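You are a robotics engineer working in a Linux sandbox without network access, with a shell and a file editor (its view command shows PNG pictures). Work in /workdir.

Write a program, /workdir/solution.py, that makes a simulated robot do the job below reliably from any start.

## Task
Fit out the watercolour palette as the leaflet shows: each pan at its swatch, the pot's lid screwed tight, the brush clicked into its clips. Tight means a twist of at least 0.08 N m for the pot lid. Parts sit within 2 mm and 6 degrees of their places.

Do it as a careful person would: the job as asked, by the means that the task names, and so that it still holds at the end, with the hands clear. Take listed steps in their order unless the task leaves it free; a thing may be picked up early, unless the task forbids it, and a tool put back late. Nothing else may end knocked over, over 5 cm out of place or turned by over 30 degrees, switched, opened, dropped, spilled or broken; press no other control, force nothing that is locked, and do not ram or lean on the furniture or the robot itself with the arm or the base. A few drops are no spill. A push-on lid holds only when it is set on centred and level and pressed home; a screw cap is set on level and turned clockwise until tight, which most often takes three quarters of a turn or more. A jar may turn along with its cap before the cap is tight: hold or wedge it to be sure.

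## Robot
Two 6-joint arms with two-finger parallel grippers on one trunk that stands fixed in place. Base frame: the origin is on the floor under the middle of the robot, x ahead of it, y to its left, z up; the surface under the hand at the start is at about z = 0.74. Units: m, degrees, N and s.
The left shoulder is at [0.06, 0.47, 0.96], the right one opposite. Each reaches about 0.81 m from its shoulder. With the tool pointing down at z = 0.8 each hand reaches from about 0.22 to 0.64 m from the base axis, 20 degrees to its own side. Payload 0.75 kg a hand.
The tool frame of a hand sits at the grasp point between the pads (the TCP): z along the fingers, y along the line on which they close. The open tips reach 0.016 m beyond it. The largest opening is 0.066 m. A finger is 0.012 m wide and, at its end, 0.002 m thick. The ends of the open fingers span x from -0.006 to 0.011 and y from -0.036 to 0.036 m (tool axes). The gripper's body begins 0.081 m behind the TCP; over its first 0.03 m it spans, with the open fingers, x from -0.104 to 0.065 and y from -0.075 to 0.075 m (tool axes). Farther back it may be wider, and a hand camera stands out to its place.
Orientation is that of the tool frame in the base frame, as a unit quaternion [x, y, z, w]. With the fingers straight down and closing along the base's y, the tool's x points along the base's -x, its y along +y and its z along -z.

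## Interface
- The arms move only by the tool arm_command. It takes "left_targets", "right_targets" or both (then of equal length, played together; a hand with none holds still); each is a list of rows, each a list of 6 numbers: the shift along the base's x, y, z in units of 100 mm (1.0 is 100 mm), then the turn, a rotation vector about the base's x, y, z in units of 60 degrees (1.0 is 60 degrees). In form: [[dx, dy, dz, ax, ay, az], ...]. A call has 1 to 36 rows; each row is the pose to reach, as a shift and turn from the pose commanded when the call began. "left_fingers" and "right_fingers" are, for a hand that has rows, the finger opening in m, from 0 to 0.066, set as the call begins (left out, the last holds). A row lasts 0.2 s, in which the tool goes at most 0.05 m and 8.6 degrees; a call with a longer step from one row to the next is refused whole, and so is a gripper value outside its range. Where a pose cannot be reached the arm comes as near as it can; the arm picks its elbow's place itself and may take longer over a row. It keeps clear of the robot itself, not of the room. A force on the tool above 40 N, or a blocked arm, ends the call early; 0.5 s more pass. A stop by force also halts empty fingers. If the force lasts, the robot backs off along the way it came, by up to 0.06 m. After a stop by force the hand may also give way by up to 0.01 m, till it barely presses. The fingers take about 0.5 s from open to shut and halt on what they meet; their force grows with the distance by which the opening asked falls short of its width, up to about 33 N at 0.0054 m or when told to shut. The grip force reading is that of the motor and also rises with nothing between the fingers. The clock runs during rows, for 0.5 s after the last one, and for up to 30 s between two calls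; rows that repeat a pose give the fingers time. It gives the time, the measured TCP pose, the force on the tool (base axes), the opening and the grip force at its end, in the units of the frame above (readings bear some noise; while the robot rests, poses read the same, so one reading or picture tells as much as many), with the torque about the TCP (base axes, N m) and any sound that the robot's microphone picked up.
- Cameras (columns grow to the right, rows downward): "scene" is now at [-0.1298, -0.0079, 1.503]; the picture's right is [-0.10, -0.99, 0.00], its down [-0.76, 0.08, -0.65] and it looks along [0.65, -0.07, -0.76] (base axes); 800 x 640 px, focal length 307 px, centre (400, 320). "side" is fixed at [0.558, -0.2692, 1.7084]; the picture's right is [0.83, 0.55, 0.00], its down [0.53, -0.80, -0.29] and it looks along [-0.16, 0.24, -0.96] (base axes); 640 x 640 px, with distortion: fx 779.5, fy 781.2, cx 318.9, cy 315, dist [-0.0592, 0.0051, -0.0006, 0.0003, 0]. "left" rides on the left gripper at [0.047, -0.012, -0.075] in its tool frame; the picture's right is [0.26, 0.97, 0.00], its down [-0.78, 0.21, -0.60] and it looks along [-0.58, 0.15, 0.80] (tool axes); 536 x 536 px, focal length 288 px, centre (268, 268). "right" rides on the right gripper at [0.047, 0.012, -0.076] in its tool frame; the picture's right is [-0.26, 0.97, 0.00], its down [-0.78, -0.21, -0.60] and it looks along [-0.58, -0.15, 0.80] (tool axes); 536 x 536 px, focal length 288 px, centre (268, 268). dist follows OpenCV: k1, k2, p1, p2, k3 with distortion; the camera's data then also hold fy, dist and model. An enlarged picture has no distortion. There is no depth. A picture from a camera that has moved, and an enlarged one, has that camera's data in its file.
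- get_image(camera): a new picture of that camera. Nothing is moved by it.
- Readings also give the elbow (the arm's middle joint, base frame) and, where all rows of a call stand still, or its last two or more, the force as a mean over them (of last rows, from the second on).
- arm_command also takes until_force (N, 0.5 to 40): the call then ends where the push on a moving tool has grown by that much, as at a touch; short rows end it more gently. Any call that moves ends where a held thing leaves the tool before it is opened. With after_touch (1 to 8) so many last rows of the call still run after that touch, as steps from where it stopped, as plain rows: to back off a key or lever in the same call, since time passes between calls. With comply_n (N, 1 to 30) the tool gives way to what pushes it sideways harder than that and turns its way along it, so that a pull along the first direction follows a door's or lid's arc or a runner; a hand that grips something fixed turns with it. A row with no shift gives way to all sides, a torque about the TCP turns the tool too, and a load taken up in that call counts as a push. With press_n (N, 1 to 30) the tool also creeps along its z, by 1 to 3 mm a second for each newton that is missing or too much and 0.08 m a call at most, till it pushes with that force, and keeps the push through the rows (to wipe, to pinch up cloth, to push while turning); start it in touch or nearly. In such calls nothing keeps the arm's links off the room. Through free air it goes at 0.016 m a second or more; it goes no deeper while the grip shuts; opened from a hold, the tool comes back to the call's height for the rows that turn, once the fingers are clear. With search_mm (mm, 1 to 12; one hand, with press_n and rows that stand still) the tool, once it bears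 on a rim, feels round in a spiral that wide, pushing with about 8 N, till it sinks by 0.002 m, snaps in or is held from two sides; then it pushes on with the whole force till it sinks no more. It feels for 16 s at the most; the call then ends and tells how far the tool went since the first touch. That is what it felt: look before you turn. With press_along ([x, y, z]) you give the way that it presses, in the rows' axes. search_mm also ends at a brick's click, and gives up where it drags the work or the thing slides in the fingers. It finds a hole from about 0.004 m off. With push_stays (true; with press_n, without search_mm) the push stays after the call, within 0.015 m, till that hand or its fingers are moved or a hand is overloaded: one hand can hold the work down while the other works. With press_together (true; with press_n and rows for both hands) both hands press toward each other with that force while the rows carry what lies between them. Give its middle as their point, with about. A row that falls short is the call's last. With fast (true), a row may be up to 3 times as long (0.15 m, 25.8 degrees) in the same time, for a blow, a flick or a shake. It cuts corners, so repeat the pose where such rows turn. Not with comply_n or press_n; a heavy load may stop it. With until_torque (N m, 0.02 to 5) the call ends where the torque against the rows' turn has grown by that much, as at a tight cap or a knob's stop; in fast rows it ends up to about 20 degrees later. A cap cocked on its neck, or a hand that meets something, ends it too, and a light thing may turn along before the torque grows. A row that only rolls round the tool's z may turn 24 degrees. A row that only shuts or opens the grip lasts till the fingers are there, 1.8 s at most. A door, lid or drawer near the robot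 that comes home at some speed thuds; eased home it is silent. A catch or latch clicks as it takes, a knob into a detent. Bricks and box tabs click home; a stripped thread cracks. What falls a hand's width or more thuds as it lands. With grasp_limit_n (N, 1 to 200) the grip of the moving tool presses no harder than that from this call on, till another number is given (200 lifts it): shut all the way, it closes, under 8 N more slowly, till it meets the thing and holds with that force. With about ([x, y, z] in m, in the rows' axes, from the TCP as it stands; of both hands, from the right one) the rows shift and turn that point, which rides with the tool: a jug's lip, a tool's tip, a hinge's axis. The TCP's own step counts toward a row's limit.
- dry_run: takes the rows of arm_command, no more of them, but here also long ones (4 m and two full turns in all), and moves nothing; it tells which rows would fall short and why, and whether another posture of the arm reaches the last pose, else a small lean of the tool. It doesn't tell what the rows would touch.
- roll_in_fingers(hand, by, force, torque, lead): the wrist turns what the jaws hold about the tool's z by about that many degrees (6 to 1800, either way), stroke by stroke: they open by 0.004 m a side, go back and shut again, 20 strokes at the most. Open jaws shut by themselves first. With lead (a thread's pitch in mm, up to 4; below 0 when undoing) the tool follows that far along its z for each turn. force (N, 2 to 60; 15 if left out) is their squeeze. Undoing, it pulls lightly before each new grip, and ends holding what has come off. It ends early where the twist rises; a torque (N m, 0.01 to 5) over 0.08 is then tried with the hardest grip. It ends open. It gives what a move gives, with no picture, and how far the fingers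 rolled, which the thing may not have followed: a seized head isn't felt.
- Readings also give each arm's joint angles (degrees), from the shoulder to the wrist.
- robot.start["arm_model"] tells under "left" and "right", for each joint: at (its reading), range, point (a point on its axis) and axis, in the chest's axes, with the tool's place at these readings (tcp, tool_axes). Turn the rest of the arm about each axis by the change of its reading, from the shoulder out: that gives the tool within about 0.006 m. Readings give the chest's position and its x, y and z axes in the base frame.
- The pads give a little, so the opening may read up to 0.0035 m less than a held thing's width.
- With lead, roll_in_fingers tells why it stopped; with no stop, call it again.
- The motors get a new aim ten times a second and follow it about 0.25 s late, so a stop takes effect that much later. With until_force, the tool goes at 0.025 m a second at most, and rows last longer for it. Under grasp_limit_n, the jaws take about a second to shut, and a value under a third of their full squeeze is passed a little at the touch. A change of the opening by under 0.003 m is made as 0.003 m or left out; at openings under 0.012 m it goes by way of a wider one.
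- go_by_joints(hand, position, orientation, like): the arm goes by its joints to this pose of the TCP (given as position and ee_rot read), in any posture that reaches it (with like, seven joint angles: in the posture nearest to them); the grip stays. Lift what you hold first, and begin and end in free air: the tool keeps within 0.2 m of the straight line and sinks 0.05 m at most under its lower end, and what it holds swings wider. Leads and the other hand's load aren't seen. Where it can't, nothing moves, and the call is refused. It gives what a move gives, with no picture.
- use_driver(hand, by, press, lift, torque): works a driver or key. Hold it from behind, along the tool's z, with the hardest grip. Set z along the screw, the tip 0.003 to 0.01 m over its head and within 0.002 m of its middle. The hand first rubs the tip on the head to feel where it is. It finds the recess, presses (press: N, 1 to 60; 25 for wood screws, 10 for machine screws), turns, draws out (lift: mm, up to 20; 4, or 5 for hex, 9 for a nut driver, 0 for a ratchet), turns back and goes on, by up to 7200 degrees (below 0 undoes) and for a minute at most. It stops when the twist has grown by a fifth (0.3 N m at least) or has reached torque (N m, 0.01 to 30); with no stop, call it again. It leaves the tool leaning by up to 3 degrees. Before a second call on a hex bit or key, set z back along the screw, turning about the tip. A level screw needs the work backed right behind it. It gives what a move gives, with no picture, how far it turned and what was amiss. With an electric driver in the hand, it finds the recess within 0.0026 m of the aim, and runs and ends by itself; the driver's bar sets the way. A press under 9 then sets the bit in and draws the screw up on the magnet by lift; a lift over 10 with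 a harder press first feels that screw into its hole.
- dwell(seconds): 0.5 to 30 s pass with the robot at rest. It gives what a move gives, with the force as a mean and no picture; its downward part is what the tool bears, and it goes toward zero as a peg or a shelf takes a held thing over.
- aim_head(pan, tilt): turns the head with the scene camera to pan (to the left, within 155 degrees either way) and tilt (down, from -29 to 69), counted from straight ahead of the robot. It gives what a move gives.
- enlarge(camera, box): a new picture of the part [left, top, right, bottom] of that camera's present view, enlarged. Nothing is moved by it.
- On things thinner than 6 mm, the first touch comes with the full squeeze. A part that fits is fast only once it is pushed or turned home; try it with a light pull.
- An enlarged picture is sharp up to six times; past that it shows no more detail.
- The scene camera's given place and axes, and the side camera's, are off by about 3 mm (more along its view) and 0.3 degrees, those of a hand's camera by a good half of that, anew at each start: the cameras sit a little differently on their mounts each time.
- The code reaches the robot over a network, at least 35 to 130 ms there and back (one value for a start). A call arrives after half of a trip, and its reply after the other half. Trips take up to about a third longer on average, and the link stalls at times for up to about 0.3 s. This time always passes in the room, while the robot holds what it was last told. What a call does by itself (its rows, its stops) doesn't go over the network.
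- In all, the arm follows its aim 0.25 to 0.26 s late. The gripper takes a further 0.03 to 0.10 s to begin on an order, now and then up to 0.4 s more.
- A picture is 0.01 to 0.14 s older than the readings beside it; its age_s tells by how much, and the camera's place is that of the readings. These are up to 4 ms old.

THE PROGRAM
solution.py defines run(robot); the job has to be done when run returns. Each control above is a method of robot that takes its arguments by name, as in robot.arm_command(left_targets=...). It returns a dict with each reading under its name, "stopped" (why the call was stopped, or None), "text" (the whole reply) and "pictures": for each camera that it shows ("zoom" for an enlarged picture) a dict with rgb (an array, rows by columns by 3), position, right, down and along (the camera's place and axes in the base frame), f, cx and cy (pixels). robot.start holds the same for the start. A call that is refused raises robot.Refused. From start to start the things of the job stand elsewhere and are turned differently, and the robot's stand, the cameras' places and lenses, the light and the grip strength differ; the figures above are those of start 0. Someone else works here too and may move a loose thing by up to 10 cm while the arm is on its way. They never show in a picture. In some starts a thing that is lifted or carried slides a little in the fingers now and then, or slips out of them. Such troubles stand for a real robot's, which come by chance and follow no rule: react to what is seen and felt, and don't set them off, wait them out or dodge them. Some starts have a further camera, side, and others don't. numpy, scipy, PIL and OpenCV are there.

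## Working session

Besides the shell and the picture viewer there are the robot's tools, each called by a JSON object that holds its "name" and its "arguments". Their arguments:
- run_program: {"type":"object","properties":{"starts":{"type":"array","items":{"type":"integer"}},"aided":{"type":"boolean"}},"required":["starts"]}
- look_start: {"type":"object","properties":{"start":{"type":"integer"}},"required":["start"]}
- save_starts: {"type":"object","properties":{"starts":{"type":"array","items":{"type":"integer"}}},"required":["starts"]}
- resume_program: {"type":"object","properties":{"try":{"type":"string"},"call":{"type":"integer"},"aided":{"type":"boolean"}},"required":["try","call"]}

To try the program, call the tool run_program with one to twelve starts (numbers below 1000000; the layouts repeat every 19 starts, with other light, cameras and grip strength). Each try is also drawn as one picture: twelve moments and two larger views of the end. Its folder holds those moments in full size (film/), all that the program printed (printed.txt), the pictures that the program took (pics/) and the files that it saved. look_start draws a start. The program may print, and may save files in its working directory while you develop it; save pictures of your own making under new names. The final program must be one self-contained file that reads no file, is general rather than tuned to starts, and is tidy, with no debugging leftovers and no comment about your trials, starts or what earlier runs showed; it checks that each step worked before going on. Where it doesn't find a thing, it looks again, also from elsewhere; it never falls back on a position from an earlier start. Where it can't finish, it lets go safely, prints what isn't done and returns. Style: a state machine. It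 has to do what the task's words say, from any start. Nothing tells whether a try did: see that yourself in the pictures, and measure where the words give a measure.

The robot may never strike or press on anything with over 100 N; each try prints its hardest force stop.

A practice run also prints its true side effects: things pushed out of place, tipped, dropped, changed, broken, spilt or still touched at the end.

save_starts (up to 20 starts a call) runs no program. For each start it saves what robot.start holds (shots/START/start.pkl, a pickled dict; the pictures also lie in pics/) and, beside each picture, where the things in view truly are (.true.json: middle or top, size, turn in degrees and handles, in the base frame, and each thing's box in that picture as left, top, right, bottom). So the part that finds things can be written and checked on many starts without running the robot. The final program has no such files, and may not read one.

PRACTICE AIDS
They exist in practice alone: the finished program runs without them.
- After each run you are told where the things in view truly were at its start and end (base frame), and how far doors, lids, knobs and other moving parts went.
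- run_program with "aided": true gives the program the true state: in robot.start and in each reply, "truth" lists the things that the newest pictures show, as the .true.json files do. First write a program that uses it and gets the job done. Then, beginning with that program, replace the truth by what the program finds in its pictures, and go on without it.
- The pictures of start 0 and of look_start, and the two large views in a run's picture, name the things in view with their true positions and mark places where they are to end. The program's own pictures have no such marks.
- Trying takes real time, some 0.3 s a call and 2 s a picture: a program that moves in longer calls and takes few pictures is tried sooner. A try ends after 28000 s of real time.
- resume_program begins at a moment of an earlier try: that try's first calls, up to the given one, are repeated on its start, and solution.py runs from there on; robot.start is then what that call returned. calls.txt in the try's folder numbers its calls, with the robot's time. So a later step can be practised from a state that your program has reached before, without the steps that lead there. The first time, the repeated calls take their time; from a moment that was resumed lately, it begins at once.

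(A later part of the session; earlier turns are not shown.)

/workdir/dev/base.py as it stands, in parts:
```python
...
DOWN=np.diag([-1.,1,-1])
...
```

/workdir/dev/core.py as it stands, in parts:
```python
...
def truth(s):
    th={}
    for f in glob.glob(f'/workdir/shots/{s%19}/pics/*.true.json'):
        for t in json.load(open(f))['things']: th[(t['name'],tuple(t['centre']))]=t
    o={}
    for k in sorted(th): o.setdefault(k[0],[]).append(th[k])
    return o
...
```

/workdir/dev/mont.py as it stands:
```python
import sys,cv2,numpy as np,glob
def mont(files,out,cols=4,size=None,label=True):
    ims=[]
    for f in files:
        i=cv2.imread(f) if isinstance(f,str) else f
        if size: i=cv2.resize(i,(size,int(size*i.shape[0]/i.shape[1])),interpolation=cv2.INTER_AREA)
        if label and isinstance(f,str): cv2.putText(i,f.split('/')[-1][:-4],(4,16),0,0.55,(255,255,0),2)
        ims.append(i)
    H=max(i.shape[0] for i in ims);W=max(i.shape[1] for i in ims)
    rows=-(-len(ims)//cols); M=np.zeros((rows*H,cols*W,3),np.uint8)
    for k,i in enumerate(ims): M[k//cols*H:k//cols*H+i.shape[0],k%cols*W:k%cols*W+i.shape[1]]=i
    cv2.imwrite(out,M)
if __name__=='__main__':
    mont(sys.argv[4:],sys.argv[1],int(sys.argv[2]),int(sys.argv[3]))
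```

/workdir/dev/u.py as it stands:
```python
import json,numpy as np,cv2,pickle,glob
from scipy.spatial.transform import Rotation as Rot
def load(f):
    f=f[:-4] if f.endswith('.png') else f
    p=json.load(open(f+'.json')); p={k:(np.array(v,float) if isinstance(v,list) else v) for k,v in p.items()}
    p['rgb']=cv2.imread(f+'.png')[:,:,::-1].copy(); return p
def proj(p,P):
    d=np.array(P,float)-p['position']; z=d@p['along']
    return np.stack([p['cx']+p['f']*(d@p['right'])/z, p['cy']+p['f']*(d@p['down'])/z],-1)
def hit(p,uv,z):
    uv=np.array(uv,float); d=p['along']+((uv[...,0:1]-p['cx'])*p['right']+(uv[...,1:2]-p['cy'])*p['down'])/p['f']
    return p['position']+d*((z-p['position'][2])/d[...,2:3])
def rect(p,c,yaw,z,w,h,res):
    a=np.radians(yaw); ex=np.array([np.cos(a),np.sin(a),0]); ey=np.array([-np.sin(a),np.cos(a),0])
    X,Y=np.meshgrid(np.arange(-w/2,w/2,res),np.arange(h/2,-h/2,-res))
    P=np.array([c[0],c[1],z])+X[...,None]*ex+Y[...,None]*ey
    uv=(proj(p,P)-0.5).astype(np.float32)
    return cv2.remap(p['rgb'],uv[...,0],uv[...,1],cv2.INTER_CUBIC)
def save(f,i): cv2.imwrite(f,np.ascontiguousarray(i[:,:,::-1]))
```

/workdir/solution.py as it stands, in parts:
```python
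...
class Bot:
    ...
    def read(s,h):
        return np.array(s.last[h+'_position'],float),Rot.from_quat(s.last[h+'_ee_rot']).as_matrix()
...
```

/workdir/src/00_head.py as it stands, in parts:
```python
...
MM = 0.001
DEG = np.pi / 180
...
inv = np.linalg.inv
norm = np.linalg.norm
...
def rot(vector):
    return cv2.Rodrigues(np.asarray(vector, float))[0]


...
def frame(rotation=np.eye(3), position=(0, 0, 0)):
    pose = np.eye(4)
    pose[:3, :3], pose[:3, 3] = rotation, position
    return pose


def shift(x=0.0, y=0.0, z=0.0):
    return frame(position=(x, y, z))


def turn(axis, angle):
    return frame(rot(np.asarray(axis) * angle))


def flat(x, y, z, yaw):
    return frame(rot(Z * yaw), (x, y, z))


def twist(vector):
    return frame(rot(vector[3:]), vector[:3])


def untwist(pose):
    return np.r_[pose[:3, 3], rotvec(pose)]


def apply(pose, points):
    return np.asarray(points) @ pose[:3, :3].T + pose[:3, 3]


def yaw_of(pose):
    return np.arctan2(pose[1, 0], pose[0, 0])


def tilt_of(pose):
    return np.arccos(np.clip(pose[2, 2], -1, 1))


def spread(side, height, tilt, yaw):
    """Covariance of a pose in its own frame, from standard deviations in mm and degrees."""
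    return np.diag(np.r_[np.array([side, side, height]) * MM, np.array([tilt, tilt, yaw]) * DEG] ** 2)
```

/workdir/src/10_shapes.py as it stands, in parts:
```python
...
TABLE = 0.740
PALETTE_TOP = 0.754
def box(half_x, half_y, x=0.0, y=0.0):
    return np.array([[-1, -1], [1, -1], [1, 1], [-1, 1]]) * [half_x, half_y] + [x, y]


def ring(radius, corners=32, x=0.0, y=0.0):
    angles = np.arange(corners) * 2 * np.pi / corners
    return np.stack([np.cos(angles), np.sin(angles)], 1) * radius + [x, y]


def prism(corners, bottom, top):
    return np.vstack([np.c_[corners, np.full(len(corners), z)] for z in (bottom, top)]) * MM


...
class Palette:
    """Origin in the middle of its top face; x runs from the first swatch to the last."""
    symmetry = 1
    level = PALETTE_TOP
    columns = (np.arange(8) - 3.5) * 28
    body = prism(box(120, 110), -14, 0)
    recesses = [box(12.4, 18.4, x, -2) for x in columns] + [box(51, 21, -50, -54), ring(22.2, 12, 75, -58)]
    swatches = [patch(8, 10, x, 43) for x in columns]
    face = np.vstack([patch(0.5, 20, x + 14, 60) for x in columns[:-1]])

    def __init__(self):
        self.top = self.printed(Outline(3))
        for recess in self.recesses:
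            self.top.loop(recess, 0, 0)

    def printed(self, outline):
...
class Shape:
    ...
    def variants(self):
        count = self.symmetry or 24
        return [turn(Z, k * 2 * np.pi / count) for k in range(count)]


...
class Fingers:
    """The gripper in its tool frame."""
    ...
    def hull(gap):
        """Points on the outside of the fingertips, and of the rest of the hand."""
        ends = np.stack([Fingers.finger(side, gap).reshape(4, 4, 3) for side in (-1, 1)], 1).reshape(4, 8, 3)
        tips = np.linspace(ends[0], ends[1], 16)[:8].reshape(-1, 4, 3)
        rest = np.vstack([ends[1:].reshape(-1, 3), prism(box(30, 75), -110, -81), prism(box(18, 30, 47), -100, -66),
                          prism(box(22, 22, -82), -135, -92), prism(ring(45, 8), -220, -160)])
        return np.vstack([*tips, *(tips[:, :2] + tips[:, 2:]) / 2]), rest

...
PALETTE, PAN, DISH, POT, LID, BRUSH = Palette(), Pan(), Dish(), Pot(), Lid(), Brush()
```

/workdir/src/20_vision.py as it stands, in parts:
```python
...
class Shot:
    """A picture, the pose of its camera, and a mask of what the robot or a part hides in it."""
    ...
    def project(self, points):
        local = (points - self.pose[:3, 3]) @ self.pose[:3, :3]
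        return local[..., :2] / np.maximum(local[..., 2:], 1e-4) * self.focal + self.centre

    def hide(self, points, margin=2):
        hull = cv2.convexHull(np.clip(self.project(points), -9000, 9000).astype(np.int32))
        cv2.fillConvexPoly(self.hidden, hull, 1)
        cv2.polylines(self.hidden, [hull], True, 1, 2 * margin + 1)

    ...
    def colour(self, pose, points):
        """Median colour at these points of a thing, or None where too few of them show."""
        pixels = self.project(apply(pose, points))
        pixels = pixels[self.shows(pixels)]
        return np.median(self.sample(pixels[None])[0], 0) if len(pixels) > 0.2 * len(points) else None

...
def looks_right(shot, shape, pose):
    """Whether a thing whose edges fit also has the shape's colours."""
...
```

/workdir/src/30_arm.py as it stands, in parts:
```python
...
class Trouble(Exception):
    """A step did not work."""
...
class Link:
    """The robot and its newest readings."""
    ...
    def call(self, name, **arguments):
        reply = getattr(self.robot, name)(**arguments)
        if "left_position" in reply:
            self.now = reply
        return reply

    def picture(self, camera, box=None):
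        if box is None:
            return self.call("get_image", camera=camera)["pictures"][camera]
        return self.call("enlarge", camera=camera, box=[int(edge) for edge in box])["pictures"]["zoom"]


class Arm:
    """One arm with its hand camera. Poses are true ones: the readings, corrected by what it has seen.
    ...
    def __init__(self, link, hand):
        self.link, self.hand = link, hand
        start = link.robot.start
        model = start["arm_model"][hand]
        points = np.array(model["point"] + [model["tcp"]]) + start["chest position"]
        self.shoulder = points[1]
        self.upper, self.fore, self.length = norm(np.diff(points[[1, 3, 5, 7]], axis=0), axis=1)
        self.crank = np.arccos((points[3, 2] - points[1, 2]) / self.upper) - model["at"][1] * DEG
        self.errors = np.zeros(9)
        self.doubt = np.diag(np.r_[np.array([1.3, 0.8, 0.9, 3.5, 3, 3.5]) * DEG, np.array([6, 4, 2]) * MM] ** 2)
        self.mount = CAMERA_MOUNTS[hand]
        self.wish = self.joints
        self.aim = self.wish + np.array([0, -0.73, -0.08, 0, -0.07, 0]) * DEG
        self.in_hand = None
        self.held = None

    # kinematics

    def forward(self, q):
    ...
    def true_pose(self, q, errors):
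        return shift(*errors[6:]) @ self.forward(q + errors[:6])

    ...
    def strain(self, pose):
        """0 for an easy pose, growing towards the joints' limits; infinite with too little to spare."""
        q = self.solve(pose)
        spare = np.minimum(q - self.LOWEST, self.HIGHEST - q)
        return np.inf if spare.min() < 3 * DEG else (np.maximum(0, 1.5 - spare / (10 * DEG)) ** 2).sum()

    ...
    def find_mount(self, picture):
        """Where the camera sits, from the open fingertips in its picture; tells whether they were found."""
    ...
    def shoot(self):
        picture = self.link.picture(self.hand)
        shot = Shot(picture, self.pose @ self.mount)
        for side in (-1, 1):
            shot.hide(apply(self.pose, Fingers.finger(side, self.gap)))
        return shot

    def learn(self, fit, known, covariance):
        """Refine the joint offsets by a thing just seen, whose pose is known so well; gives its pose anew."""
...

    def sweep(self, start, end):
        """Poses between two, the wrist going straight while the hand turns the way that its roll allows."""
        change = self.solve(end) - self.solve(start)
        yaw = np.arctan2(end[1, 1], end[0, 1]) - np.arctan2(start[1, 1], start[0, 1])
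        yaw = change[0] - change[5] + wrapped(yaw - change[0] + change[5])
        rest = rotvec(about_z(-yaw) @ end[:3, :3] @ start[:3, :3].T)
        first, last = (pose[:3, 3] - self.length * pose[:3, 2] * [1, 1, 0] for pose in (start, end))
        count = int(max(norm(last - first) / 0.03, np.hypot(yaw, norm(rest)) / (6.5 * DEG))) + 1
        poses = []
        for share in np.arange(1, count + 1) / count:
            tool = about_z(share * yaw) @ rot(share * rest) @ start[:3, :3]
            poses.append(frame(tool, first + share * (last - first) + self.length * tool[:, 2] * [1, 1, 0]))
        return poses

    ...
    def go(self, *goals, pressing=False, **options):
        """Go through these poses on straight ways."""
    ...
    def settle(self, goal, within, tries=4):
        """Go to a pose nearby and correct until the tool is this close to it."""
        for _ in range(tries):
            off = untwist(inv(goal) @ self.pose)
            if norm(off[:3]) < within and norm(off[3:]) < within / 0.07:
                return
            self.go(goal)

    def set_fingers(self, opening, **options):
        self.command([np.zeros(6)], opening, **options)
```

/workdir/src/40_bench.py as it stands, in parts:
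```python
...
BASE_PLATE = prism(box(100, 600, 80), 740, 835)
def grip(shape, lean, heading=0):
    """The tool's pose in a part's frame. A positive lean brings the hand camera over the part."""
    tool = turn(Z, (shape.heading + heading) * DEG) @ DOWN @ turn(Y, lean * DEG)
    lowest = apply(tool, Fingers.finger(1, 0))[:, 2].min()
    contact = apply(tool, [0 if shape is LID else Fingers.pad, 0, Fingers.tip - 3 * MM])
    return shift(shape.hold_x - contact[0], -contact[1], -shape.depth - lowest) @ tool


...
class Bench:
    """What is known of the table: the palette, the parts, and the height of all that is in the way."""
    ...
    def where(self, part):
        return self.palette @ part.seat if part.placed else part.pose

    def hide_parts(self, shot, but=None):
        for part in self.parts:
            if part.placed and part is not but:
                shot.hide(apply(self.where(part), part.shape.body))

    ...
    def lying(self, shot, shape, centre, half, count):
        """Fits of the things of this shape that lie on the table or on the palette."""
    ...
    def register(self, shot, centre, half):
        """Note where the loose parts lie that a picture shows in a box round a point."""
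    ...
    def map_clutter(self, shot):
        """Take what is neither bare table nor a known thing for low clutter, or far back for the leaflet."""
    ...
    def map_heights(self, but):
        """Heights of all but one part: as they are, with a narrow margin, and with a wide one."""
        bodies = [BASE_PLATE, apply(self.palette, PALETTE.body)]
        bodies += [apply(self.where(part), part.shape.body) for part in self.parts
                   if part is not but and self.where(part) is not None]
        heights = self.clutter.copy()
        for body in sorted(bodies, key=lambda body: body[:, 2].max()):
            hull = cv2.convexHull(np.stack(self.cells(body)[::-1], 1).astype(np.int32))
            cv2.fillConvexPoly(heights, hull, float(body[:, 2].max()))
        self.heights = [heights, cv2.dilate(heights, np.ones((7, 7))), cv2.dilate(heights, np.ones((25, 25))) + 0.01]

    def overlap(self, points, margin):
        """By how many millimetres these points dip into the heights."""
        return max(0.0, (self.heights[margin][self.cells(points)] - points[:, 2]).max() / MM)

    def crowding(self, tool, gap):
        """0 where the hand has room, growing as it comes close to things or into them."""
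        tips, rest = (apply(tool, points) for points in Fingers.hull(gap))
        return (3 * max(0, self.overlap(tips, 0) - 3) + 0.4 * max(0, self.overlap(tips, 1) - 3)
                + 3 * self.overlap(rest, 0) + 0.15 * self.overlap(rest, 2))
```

```bash
cd /workdir; printf '\n\n' >> src/20_vision.py; cat > src/50_plan.py <<'E'
# ---------------------------------------------------------------- planning

HOVER = 0.035
JAW_ROOM = 0.009


class Hold:
    """One way for an arm to hold a part: grip is the tool's pose in the part's frame."""

    def __init__(self, arm, shape, lean, crosswise):
        self.arm, self.shape, self.crosswise = arm, shape, crosswise
        self.grip = grip(shape, lean, 90 * crosswise)
        self.width = shape.size[0 if crosswise else 1]
        self.cost = (lean / (30 if lean > 0 else 20)) ** 2

    def best_at(self, bench, pose):
        """The cost of using this hold on a part at that pose, and the variant of the pose that gives it."""
        costs = []
        for variant in self.shape.variants:
            tool = pose @ variant @ self.grip
            cost = self.arm.strain(tool) + self.arm.strain(shift(z=HOVER) @ tool) + 0.01 * tilt_of(variant) / DEG
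            costs.append(cost + bench.crowding(tool, self.width + JAW_ROOM) if cost < np.inf else cost)
        return min(costs), self.shape.variants[np.argmin(costs)]


class Plan:
    """Take the part, turned by one variant, and bring it to its seat, turned by another, or to a spot."""

    def __init__(self, cost, hold, taken, seated=None, spot=None):
        self.cost, self.hold, self.taken, self.seated, self.spot = cost, hold, taken, seated, spot


def free_spots(bench, shape, arms):
    """Some free places on the table that these arms reach easily."""
    radius = norm(shape.size[:2]) / 2 / MM
    footprint = np.vstack([prism(ring(r), 11, 11) for r in (radius, radius / 2, 1)])
    spots = [shift(x, y, shape.level) for x in np.arange(0.25, 0.56, 0.02) for y in np.arange(-0.32, 0.33, 0.02)
             if not bench.overlap(footprint + [x, y, TABLE], 2)]
    return sorted(spots, key=lambda spot: max(abs(norm(spot[:2, 3] - arm.shoulder[:2]) - 0.4) for arm in arms)
                  + 2 * max(0, 0.29 - spot[0, 3]))[:12]


def make_plan(bench, arms, part, may_relay):
    """The cheapest plan; it goes by way of a spot on the table where no one hold suits both ends."""
    shape = part.shape
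    bench.map_heights(but=part)
    holds = [Hold(arm, shape, lean, crosswise) for arm in arms for lean in shape.leans
             for crosswise in range(1 + (shape is PAN))]
    takes = {hold: hold.best_at(bench, part.pose) for hold in holds}
    seats = {hold: hold.best_at(bench, bench.palette @ part.seat) for hold in holds if not hold.crosswise}
    plans = [Plan(hold.cost + takes[hold][0] + cost, hold, takes[hold][1], seated)
             for hold, (cost, seated) in seats.items()]
    if may_relay and shape is not BRUSH and min(plan.cost for plan in plans) > 4:
        firsts, seconds = (sorted(ends, key=lambda hold: hold.cost + ends[hold][0])[:3] for ends in (takes, seats))
        yaws = np.arange(0, 180, 30) * DEG if shape.symmetry else [0]
        for spot, yaw in itertools.product(free_spots(bench, shape, {firsts[0].arm, seconds[0].arm}), yaws):
            pose = spot @ turn(Z, yaw)
            onward = min(hold.cost + hold.best_at(bench, pose)[0] + seats[hold][0] for hold in seconds)
            for hold in firsts:
                cost, variant = hold.best_at(bench, pose)
                plans.append(Plan(4 + onward + hold.cost + takes[hold][0] + cost, hold, takes[hold][1], spot=pose @ variant))
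    return min(plans, key=lambda plan: plan.cost)


def views(bench, arm, point):
    """Poses from which the arm's camera sees a point on the table well, the easiest first."""
    costs = []
    for heading, lean in itertools.product(range(0, 360, 30), (0, 15, -15, -30)):
        tool = flat(*point, heading * DEG) @ DOWN @ turn(Y, lean * DEG) @ shift(0.05, 0, -0.17)
        cost = arm.strain(tool) + (lean / 30) ** 2 + 30 * max(0, 0.2 - (tool @ arm.mount)[0, 3])
        if cost < np.inf:
            costs.append((cost + bench.crowding(tool, WIDE_OPEN), len(costs), tool))
    return [tool for _, _, tool in sorted(costs)]


E
cd dev; cat >> core.py <<'E'
class FakeRobot:
    def __init__(s,n): s.start=pickle.load(open(f'/workdir/shots/{n%19}/start.pkl','rb'))
def true_bench(s):
    tr=truth(s);b=Bench();P=lambda t,z:flat(*t['centre'][:2],z,t['yaw']*DEG)
    b.palette=P(tr['watercolour palette'][0],PALETTE_TOP)
    for p,t in zip(b.parts,tr['paint pan']): p.pose=P(t,PAN.level)
    for p,n in zip(b.parts[8:],['mixing dish','water pot','pot lid','travel brush']): p.pose=P(tr[n][0],p.shape.level)
    b.brush.pose=b.brush.pose@shift(-.004)
    c=np.full((1041,601),TABLE,np.float32);x=np.arange(601)*MM+.14
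    c[100:640]+=np.maximum(0,x-.605)/np.tan(20*DEG)
    b.clutter=c;return b
E
cat > t14.py <<'E'
from core import *
for s in map(int,sys.argv[1:]):
    link=Link(FakeRobot(s));arms=[Arm(link,h) for h in('left','right')];b=true_bench(s);out=[];t=time.time()
    for part in b.parts:
        if part.pose is None: part.placed=True;continue
        o=''
        for k in range(3):
            p=make_plan(b,arms,part,k<2);lean=np.degrees(np.arcsin(p.hold.grip[2,0]))
            o+=f"{p.hold.arm.hand[0].upper()}{lean:.0f}{'x'*p.hold.crosswise}:{p.cost:.1f}"
            if p.spot is None: break
            part.pose=p.spot;o+='>'
        out.append(o);part.placed=True
    print(s,f'{time.time()-t:.0f}s',*out)
E
python3 t14.py $(seq 0 18)
```

```text
0 1s L0:0.0 L10:0.1 L10:0.3 L20:0.6 L27:1.1 L38:2.1 L0:4.0>R0:0.0 L0:4.1>R0:0.0 R0:0.0 R0:0.0 R0:0.1 R0:5.1
1 1s L20x:4.5>L0:0.0 L-10x:4.4>L10:0.1 L10:0.4 L20:0.6 L20:2.4 L38:2.4 L0:4.0>R0:0.0 L10x:4.2>R0:0.0 R10:0.1 R0:0.0 R0:0.0 R0:5.1
2 1s L20:0.5 L27:0.9 L33:1.6 L38:2.8 L0:4.1>R10:0.1 L0:4.0>R0:0.0 L0:4.0>R0:0.0 L10x:4.4>R0:0.0 R-20:1.3 R0:0.0 R0:0.0 R0:5.1
3 1s L20:0.4 R10:1.5 L27:1.2 R33:1.6 L0:4.0>R0:0.0 L10:4.1>R0:0.0 L20x:4.8>R0:0.0 L10x:4.1>R0:0.0 R0:0.0 R0:0.0 R0:0.0 R0:5.2
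4 1s L33:1.6 R0:0.1 L0:4.0>R0:0.0 R20:1.8 R20:0.4 L0:4.0>R0:0.0 L10x:4.1>R0:0.0 L33x:5.4>R0:0.0 R0:0.0 R0:0.0 R0:0.1 R0:5.3
5 1s L20:0.6 L27:1.2 L33:2.1 L38:3.7 L0:4.1>R0:0.0 L0:4.0>R0:0.0 L27x:4.8>R0:0.0 L10x:4.2>R0:0.0 R20:0.4 R0:0.0 R0:0.5 R0:5.1
6 1s L-10x:4.3>L0:0.0 L-10x:4.4>L10:0.1 R10:0.1 L20:0.6 L27:1.6 L33:3.5 L10:4.1>R0:0.0 L20x:4.9>R0:0.0 R0:0.0 R0:0.0 R0:0.0 R0:5.2
7 1s L-10:0.2 L0:0.0 L10:0.1 L10:0.4 L20:0.6 L27:1.3 L38:2.3 L0:4.0>R0:0.0 R10:0.5 R0:0.0 R0:0.0 R0:5.1
8 1s L-10x:4.2>R0:0.0 R10:0.1 R10:0.1 R-20:2.2 R38:2.2 L0:4.0>R0:0.0 R33:1.9 L38:2.9 R0:0.0 R10:0.1 R0:2.3 R10:5.3
9 1s L-10:0.2 L10:0.1 L10:0.2 L20:0.5 L27:1.0 L0:4.0>R0:0.0 L10:4.1>R0:0.0 L-10:4.2>R0:0.0 R0:0.0 R0:0.0 R0:0.0 R0:5.2
10 2s R-10x:4.4>L10:0.2 L20:0.5 L27:1.3 L33:1.9 L0:4.0>R0:0.0 L0:4.0>R0:0.0 L-10x:4.3>R0:0.0 L0:4.0>R0:0.0 R0:0.0 R0:0.0 R0:0.0 R0:5.2
11 1s L-10x:4.2>R0:0.0 R0:0.1 R0:0.0 R0:0.0 L0:4.0>R0:0.0 R27:1.2 R33:1.5 L27:5.3>R10:0.1 R0:0.0 R0:0.0 R0:0.4 R0:5.2
12 0s L33:1.2 L33:1.4 L0:0.0 L10:0.1 L20:0.4 L20:0.8 L27:1.7 L33:3.1 R0:0.0 R0:0.0 R0:0.1 R0:5.2
13 1s L33:1.2 L20:0.8 L27:1.6 L38:2.6 L0:4.0>R0:0.0 L0:4.0>R0:0.0 L20x:4.6>R0:0.0 L0:4.0>R0:0.0 R0:0.0 R0:0.0 R0:0.1 R0:5.1
14 1s L20x:4.5>L0:0.1 L10:0.1 L20:0.5 L27:0.9 L33:1.6 L38:2.9 L0x:4.1>R0:0.0 L10:4.3>R0:0.0 R0:0.0 R0:0.0 R0:0.0 R0:5.2
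15 1s L10:0.2 R10:0.1 R10:0.7 L33:2.2 L0:4.0>R0:0.0 L0:4.0>R0:0.0 L10x:4.2>R0:0.0 L20:4.5>R0:0.0 R0:0.0 R0:0.0 R0:0.1 R0:5.2
16 1s R20:2.8 L0:4.7>R20:0.7 L0:4.4>R10:0.4 L0:4.1>R10:0.1 R38:2.7 L33:3.2 L27:2.0 L-10x:4.3>R0:0.0 R33:1.7 R0:0.0 R0:0.0 R-27:9.8
17 1s L-10:0.2 L-10x:4.4>L10:0.1 L27:0.8 L20:0.5 L27:0.9 L33:1.7 L0:4.0>R0:0.0 L0:4.0>R0:0.0 R0:0.0 R0:0.0 R0:0.0 R0:5.2
18 1s R20:0.4 L33:2.1 R10:1.3 R33:1.4 L0x:4.1>R0:0.0 L0:4.0>R0:0.0 L27:5.0>R0:0.0 L-10:4.6>R0:0.0 R0:0.0 R0:0.0 R0:0.0 R0:5.2
```

```bash
cd /workdir; python3 - <<'E'
p='src/10_shapes.py';s=open(p).read()
s=s.replace("    body = prism(box(120, 110), -14, 0)\n","    body = prism(box(120, 110), -14, 0)\n    shelf, insert = prism(box(120, 110), -14, -5), prism(box(120, 96, 0, 14), -14, 0)\n")
open(p,'w').write(s)
p='src/40_bench.py';s=open(p).read()
s=s.replace("bodies = [BASE_PLATE, apply(self.palette, PALETTE.body)]","bodies = [BASE_PLATE, apply(self.palette, PALETTE.shelf), apply(self.palette, PALETTE.insert)]")
open(p,'w').write(s)
p='src/00_head.py';s=open(p).read()
s=s.replace('''def yaw_of(pose):''','''def levelled(pose):
    return flat(*pose[:3, 3], yaw_of(pose))


def yaw_of(pose):''')
open(p,'w').write(s)
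E
cat > src/60_job.py <<'E'
# ---------------------------------------------------------------- the job

class State(enum.Enum):
    SURVEY = enum.auto()
    CALIBRATE = enum.auto()
    CHOOSE = enum.auto()
    SEARCH = enum.auto()
    PLAN = enum.auto()
    PICK = enum.auto()
    SET_DOWN = enum.auto()
    INSERT = enum.auto()
    SCREW = enum.auto()
    CLIP = enum.auto()
    CHECK = enum.auto()
    RECOVER = enum.auto()
    INSPECT = enum.auto()
    FINISH = enum.auto()
    END = enum.auto()


class Job:
    """The state machine. Each state is the method of its name, and returns the next state."""

    def __init__(self, robot):
        self.link = Link(robot)
        self.arms = [Arm(self.link, hand) for hand in ("left", "right")]
        self.bench = Bench()
        self.uncalibrated = list(self.arms)
        self.part = self.job = None
        self.relays = 0
        self.troubles = 0

    def run(self):
        state = State.SURVEY
        while state is not State.END:
            try:
                state = getattr(self, state.name.lower())()
            except (Trouble, self.link.robot.Refused) as trouble:
                print(f"{state.name}: {trouble}")
                self.troubles += 1
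                state = State.RECOVER if self.troubles < 6 else State.FINISH if state is not State.FINISH else State.END

    # moving about

    def park(self, arm):
        rest = flat(0.28, 0.9 * arm.shoulder[1], 0.96, 0) @ DOWN
        if norm(arm.pose[:3, 3] - rest[:3, 3]) > 0.03:
            self.travel(arm, rest)

    def take_turn(self, arm):
        for other in self.arms:
            if other is not arm:
                self.park(other)

    def travel(self, arm, goal):
        """Up, across and down, as low as the things in the way allow."""
        start = arm.pose
        points = np.vstack(Fingers.hull(round(arm.gap, 3)))
        if arm.held:
            points = np.vstack([points, apply(arm.in_hand, arm.held.shape.body)])
        for height in np.arange(min(start[2, 3], goal[2, 3]), 0.93, 0.008):
            first, last = (shift(z=max(0, height - pose[2, 3])) @ pose for pose in (start, goal))
            way = arm.sweep(first, last, 0.01)
            if self.bench.heights and not any(self.bench.overlap(apply(pose, points), 2) for pose in way):
                break
        else:
            first, last = (shift(z=max(0, 0.93 - pose[2, 3])) @ pose for pose in (start, goal))
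        arm.go(first, first, last, last, goal)

    # looking

    def head_shot(self):
        """The table as the head camera sees it, in two enlarged halves."""
        self.link.call("aim_head", pan=-4, tilt=55)
        whole = Shot(self.link.picture("scene"))
        pixels = whole.project(prism(box(240, 480, 460, -40), 740, 760))
        size = np.array(whole.hidden.shape[::-1])
        unit = int(np.ceil(min((np.ptp(pixels, axis=0) / [10, 4]).max(), size[0] // 10)))
        left, top = np.clip((pixels.min(0) + pixels.max(0)) / 2 - [5 * unit, 2 * unit], 0, size - [10 * unit, 4 * unit])
        halves = [self.link.picture("scene", (left + k * unit, top, left + (k + 5) * unit, top + 4 * unit)) for k in (0, 5)]
        shot = Shot(dict(halves[0], rgb=np.hstack([half["rgb"] for half in halves])))
        shot.hide(BASE_PLATE)
        return shot

    def see_palette(self, arm, shot, rough=False):
        """The palette's pose in a hand camera's picture, by which that arm's calibration is refined."""
        bench = self.bench
        bench.hide_parts(shot)
        starts = [bench.palette]
        if rough:
            steps = sorted(itertools.product((0, -5, 5, -10, 10), repeat=2), key=norm)[:21]
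            starts = [shot.pose @ twist(np.r_[0, 0, 0, a * DEG, b * DEG, 0]) @ inv(shot.pose) @ bench.palette
                      for a, b in steps]
            coarse = best_fit(shot, PALETTE, bench.palette, spread(30, 20, 6, 6), starts, (16, 12, 9, 6, 4, 2.5))
            starts = [coarse.pose]
        else:
            starts += [bench.palette @ shift(x * MM, y * MM) for x, y in ring(5, 6)]
        fit = best_fit(shot, PALETTE, starts[0], spread(5, 3, 1.5, 2), starts)
        if fit.support < 0.7 or fit.seen < 0.12:
            raise Trouble("the palette is not where it was")
        seen = arm.learn(fit, bench.palette, spread(0.3, 0.1, 0.05, 0.1) if rough else spread(3, 0.1, 0.05, 1))
        if not rough:
            bench.palette = flat(*seen[:2, 3], PALETTE_TOP, yaw_of(seen))
        return seen

    def see_part(self, arm, part):
        """Measure a loose part anew from close by."""
        shot, shape, bench = arm.shoot(), part.shape, self.bench
        bench.hide_parts(shot)
        starts = [part.pose] + [shift(x * MM, y * MM) @ part.pose for x, y in ring(4, 6)]
        fit = best_fit(shot, shape, part.pose, spread(5, 1.5, 0.7, 5 if shape.symmetry else 0.1), starts)
        fits = [fit] if fit.support > 0.75 and looks_right(shot, shape, fit.pose) else []
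        fits = fits or bench.lying(shot, shape, part.pose[:2, 3], (0.03, 0.03), 3)
        if not fits:
            part.pose = None
            raise Trouble(f"the {part.name} is not where it was")
        pose = fits[0].pose
        pose = pose @ turn(Z, yaw_of(part.pose) - yaw_of(pose)) if not shape.symmetry else pose
        if shape.symmetry == 2 and pose[:3, 0] @ part.pose[:3, 0] < 0:
            pose = pose @ turn(Z, np.pi)
        return pose

    def see_in_hand(self, arm):
        """Measure the held part against the fingers, and give the pose of its seat in the same picture."""
        part, shot = arm.held, arm.shoot()
        expected = arm.pose @ arm.in_hand
        to_part = np.kron(np.eye(2), arm.in_hand[:3, :3].T)
        slip = np.diag(np.r_[np.array([2, 0.5, 1.5]) * MM, np.array([0.7, 3, 0.7]) * DEG] ** 2)
        starts = [arm.pose @ shift(x * MM, 0, z * MM) @ arm.in_hand for x, z in [(0, 0), *ring(3, 6)]]
        fit = best_fit(shot, part.shape, expected, to_part @ slip @ to_part.T, starts)
        if fit.support < 0.65:
            raise Trouble(f"the {part.name} is not seen in the hand")
        arm.in_hand = inv(arm.pose) @ fit.pose
        shot.hide(apply(fit.pose, part.shape.body), 4)
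        return shot

    # states

    def survey(self):
        bench = self.bench
        for arm in self.arms:
            self.park(arm)
        shot = self.head_shot()
        fits = search(shot, PALETTE, (0.44, -0.06, PALETTE_TOP), (0.25, 0.4), 2)
        if not fits:
            raise Trouble("the palette is not in sight")
        bench.palette = flat(*fits[0].pose[:2, 3], PALETTE_TOP, yaw_of(fits[0].pose))
        if bench.swatches is None:
            bench.swatches = [shot.colour(bench.palette, patch) for patch in PALETTE.swatches]
        for part in bench.parts:
            part.pose = None
        bench.register(shot, bench.MIDDLE, (0.26, 0.48))
        bench.map_clutter(shot)
        bench.map_heights(but=None)
        return State.CALIBRATE if self.uncalibrated else State.CHOOSE

    def calibrate(self):
        arm = self.uncalibrated[0]
        self.take_turn(arm)
        poses = views(self.bench, arm, self.bench.palette[:3, 3])
        poses[1:] = [pose for pose in poses if pose[:2, 1] @ poses[0][:2, 1] < 0.2][:1]
        for pose in poses:
            self.travel(arm, pose)
            self.see_palette(arm, arm.shoot(), rough=True)
        self.uncalibrated.pop(0)
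        return State.CALIBRATE if self.uncalibrated else State.CHOOSE

    def choose(self):
        waiting = [part for part in self.bench.parts if not part.placed]
        if not waiting:
            return State.INSPECT
        if self.part is not waiting[0]:
            self.part, self.relays = waiting[0], 0
        return State.SEARCH if self.part.pose is None else State.PLAN

    def search(self):
        """Look round with the hand cameras, first along the strip that the robot's base hides."""
        bench, part = self.bench, self.part
        bench.map_heights(but=None)
        for x, y in itertools.product((0.23, 0.38, 0.53), (0.2, 0, -0.18, -0.36)[::1 if part.shape is PAN else -1]):
            arm = self.arms[y < 0]
            poses = views(bench, arm, (x, y, TABLE))
            if poses:
                self.take_turn(arm)
                self.travel(arm, poses[0])
                bench.register(arm.shoot(), (x, y), (0.1, 0.14))
            if part.pose is not None:
                return State.PLAN
        raise Trouble(f"the {part.name} is nowhere to be seen")

    def plan(self):
        self.job = make_plan(self.bench, self.arms, self.part, self.relays < 3)
        if self.job.cost == np.inf:
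            raise Trouble(f"the {self.part.name} or its place is out of reach")
        return State.PICK

    def pick(self):
        part, hold = self.part, self.job.hold
        arm, tool = hold.arm, self.job.taken @ hold.grip
        self.take_turn(arm)
        arm.set_fingers(hold.width + JAW_ROOM)
        self.travel(arm, shift(z=HOVER) @ levelled(part.pose) @ tool)
        for height in (hold.shape.depth + 5 * MM, 0):
            planned, part.pose = part.pose, self.see_part(arm, part)
            moved = untwist(inv(planned) @ part.pose)
            if norm(moved[:3]) > 0.015 or abs(moved[5]) > 15 * DEG:
                return State.PLAN
            goal = levelled(part.pose) @ tool
            if height == 0:
                arm.settle(shift(z=arm.pose[2, 3] - goal[2, 3]) @ goal, 1 * MM)
            arm.go(shift(z=height) @ goal)
            arm.settle(shift(z=height) @ goal, 1.5 * MM)
        arm.set_fingers(0, grasp_limit_n=15)
        if not -0.005 < arm.gap - hold.width < 0.002:
            raise Trouble(f"the {part.name} is not between the fingers")
        arm.held, arm.in_hand = part, inv(arm.pose) @ part.pose @ self.job.taken
        arm.in_hand[1, 3] = 0
        return State.SET_DOWN if self.job.spot is not None else {LID: State.SCREW, BRUSH: State.CLIP}.get(part.shape, State.INSERT)

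    def let_go(self, arm, room=0.007):
        arm.set_fingers(arm.gap + room)
        arm.held = None
        arm.go(shift(z=HOVER) @ arm.pose)

    def set_down(self):
        arm, part, spot = self.job.hold.arm, self.part, self.job.spot
        self.travel(arm, shift(z=0.012) @ spot @ inv(arm.in_hand))
        self.see_in_hand(arm)
        arm.go(shift(z=-0.5 * MM) @ spot @ inv(arm.in_hand))
        part.pose = spot
        self.let_go(arm)
        self.relays += 1
        return State.PLAN

    def insert(self):
        """Dip one corner of the part into its recess, slide it to the walls there, and level it."""
        arm, part, shape = self.job.hold.arm, self.part, self.part.shape
        seat = self.bench.palette @ part.seat @ self.job.seated
        self.travel(arm, shift(z=0.02) @ seat @ inv(arm.in_hand))
        side = np.where(apply(inv(seat), arm.shoulder)[:2] > 0, 1, -1)
        corner = np.r_[side * shape.size[:2] / (2 if shape.symmetry else 2.83), -shape.size[2]]
        slope = 2.5 * MM / (2 * corner[:2])

        def tool(inward, height, share=1.0):
            tilt = frame(rot(np.array([-slope[1], slope[0], 0]) * share))
            offset = np.r_[side * (shape.play - inward * MM), height * MM]
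            return seat @ shift(*corner + offset) @ tilt @ shift(*-corner) @ inv(arm.in_hand)

        for height in (8, 7):
            seat = self.see_palette(arm, self.see_in_hand(arm)) @ part.seat @ self.job.seated
            if height == 8:
                arm.go(tool(1.8, 14), tool(1.8, height))
            arm.settle(tool(1.8, height), 0.7 * MM)
        arm.go(tool(1.8, 4), tool(1.8, 2.6), tool(1.8, 2.6), tool(0.5, 2.6), tool(-0.8, 2.4), tool(-0.8, 2.2),
               tool(-0.6, 1.8, 0.6), tool(-0.4, 1.2, 0.3), tool(0, 0.5, 0), tool(0.3, 0.2, 0), pressing=True)
        part.pose = seat
        self.let_go(arm)
        return State.CHECK

    def check(self):
        arm, part = self.job.hold.arm, self.part
        shot = arm.shoot()
        self.bench.hide_parts(shot)
        starts = [part.pose] + [part.pose @ shift(x * MM, y * MM, 3 * MM) for x, y in ring(2, 4)]
        fit = best_fit(shot, part.shape, part.pose, spread(3, 4, 8, 4 if part.shape.symmetry else 0.1), starts)
        shot.hide(apply(fit.pose, part.shape.body), 4)
        relative = inv(arm.pose) @ fit.pose
        seat = self.see_palette(arm, shot) @ part.seat
        part.pose = arm.pose @ relative
        off = inv(seat) @ part.pose
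        print(part.name, fit.support, off[:3, 3] / MM, tilt_of(off) / DEG)
        part.placed = fit.support > 0.7 and norm(off[:3, 3]) < 1.6 * MM and tilt_of(off) < 4 * DEG
        if not part.placed:
            self.troubles += 1
        return State.CHOOSE if self.troubles < 6 else State.FINISH

    def screw(self):
        return State.FINISH

    def recover(self):
        for arm in self.arms:
            if arm.held:
                self.let_go(arm)
        return State.SURVEY

    def inspect(self):
        return State.FINISH

    def finish(self):
        for arm in self.arms:
            if arm.held:
                self.let_go(arm)
            self.park(arm)
        return State.END


def run(robot):
    Job(robot).run()
E
python3 - <<'E'
p='/workdir/src/30_arm.py';s=open(p).read()
s=s.replace("def sweep(self, start, end):","def sweep(self, start, end, step=0.03):").replace("norm(last - first) / 0.03, np.hypot(yaw, norm(rest)) / (6.5 * DEG))","norm(last - first), np.hypot(yaw, norm(rest)) * 0.26) / step")
s=s.replace("int(max(norm(last - first), np.hypot(yaw, norm(rest)) * 0.26) / step) + 1","int(max(norm(last - first), np.hypot(yaw, norm(rest)) * 0.26) / step) + 1")
s=s.replace("        self.held = None\n\n    # kinematics","        self.held = None\n        self.find_mount(start[\"pictures\"][hand])\n\n    # kinematics")
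open(p,'w').write(s)
E
grep -n "count = int" src/30_arm.py
cat > dev/debug.py <<'E'


# ======== practice only ========
import pickle, traceback, sys, time
np.set_printoptions(precision=2, suppress=True, linewidth=200)
LOG = dict(calls=[], fits=[], notes=[])
CUR = {}
_call = Link.call
def _dcall(self, name, **a):
    r = _call(self, name, **a)
    job = CUR.get("job")
    e = dict(n=len(LOG["calls"]) + 1, name=name, args=a, state=CUR.get("state"), fn=[f.name for f in traceback.extract_stack()[-7:-1]],
             res={k: v for k, v in r.items() if k != "pictures"})
    if job:
        e["arms"] = {m.hand: dict(pose=m.pose, wish=m.true_pose(m.wish, m.errors), q=m.joints, qw=m.wish, errors=m.errors, in_hand=m.in_hand, held=m.held and m.held.name) for m in job.arms}
    LOG["calls"].append(e)
    return r
Link.call = _dcall
_best = best_fit
def best_fit(shot, shape, guess, *a, **k):
    f = _best(shot, shape, guess, *a, **k)
    LOG["fits"].append(dict(n=len(LOG["calls"]), shape=type(shape).__name__, cam=shot.pose, pose=f.pose, guess=guess, support=f.support, seen=f.seen,
                            hidden=np.packbits(shot.hidden), fn=traceback.extract_stack()[-2].name, info=f.info))
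    return f
def note(*a):
    LOG["notes"].append(f"[{len(LOG['calls'])}] " + " ".join(str(x) for x in a))
_print = print
def print(*a):
    note(*a); _print(f"[{len(LOG['calls'])}]", *a)
def _wrap(name):
    f = getattr(Job, name)
    def g(self):
        CUR["state"] = name; CUR["job"] = self
        r = f(self)
        if name == "plan":
            p = self.job
            note("plan", self.part.name, p.hold.arm.hand, f"lean {np.degrees(np.arcsin(p.hold.grip[2, 0])):.0f} x{p.hold.crosswise} cost {p.cost:.1f}", self.part.pose[:3, 3] * 1000, "relay" if p.spot is not None else "")
        if name == "survey":
            note("survey missing", [p.name for p in self.bench.parts if p.pose is None and not p.placed])
        return r
    setattr(Job, name, g)
for _s in State:
    if hasattr(Job, _s.name.lower()): _wrap(_s.name.lower())
_run = run
def run(robot):
    try:
        _run(robot)
    except Exception:
        _print(traceback.format_exc()[-900:])
    finally:
        pickle.dump(LOG, open("log.pkl", "wb")); open("notes.txt", "w").write("\n".join(LOG["notes"]) + "\n")
E
cat > build.sh <<'E'
#!/bin/sh
# ./build.sh final  -> clean program;  ./build.sh [extra files] -> with the practice wrapper
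cd /workdir
if [ "$1" = final ]; then cat src/*.py > solution.py; else cat src/*.py dev/debug.py "$@" > solution.py; fi
python3 -c "import solution"
E
chmod +x build.sh; cat > dev/x1.py <<'E'
_choose = Job.choose
def choose(self):
    return State.FINISH if sum(p.placed for p in self.bench.parts) >= 3 else _choose(self)
Job.choose = choose
E
./build.sh dev/x1.py
```

```text
169:        count = int(max(norm(last - first), np.hypot(yaw, norm(rest)) * 0.26) / step) + 1
```

{"name": "run_program", "arguments": {"starts": [0], "aided": true}}

```text
start 0: the program ran to its end; ended at 154 s after 110 calls; force stops 0; side effects: none; picture: runs/007_start0/film.png
truly, at the start (base frame, m): watercolour palette middle [0.425, -0.052, 0.748], turned -90.0 degrees; paint pan middle [0.427, 0.194, 0.747], turned -132.0 degrees; paint pan middle [0.382, 0.134, 0.747], turned -66.0 degrees; paint pan middle [0.515, 0.13, 0.747], turned 42.0 degrees; paint pan middle [0.24, 0.167, 0.747], turned -173.0 degrees; paint pan middle [0.324, 0.186, 0.747], turned 129.0 degrees; paint pan middle [0.503, 0.217, 0.747], turned -152.0 degrees; paint pan middle [0.281, 0.253, 0.747], turned -100.0 degrees; paint pan middle [0.452, 0.117, 0.747], turned 52.0 degrees; mixing dish middle [0.52, -0.226, 0.748], turned 1.0 degrees; water pot middle [0.397, -0.234, 0.759], turned -22.0 degrees; pot lid middle [0.31, -0.332, 0.746], turned 164.0 degrees; travel brush middle [0.239, -0.191, 0.752], turned -101.0 degrees; brush rest middle [0.24, -0.187, 0.746], turned -101.0 degrees; mould rib middle [0.282, 0.355, 0.747], turned -90.0 degrees; mould rib middle [0.282, 0.4, 0.747], turned -90.0 degrees
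truly, at the end (base frame, m): watercolour palette middle [0.424, -0.051, 0.748], turned -90.0 degrees; paint pan middle [0.422, 0.047, 0.755], turned -91.0 degrees; paint pan middle [0.422, 0.019, 0.755], turned 90.0 degrees; paint pan middle [0.422, -0.009, 0.755], turned -90.0 degrees; paint pan middle [0.24, 0.167, 0.747], turned -173.0 degrees; paint pan middle [0.324, 0.186, 0.747], turned 129.0 degrees; paint pan middle [0.503, 0.217, 0.747], turned -152.0 degrees; paint pan middle [0.281, 0.253, 0.747], turned -100.0 degrees; paint pan middle [0.452, 0.117, 0.747], turned 52.0 degrees; mixing dish middle [0.52, -0.226, 0.748], turned 1.0 degrees; water pot middle [0.397, -0.234, 0.759], turned -22.0 degrees; pot lid middle [0.31, -0.332, 0.746], turned 164.0 degrees; travel brush middle [0.239, -0.191, 0.752], turned -101.0 degrees; mould rib middle [0.282, 0.445, 0.747], turned -90.0 degrees; mould rib middle [0.282, 0.4, 0.747], turned -90.0 degrees; mould rib middle [0.282, 0.49, 0.747], turned -90.0 degrees
[41] yellow pan 1.0 [-0.01  0.02 -0.91] 0.5495340732795385
[75] orange pan 1.0 [ 0.2   0.13 -0.75] 0.7118835403300289
[109] red pan 1.0 [ 0.23  0.3  -1.03] 0.2848198531863568
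```

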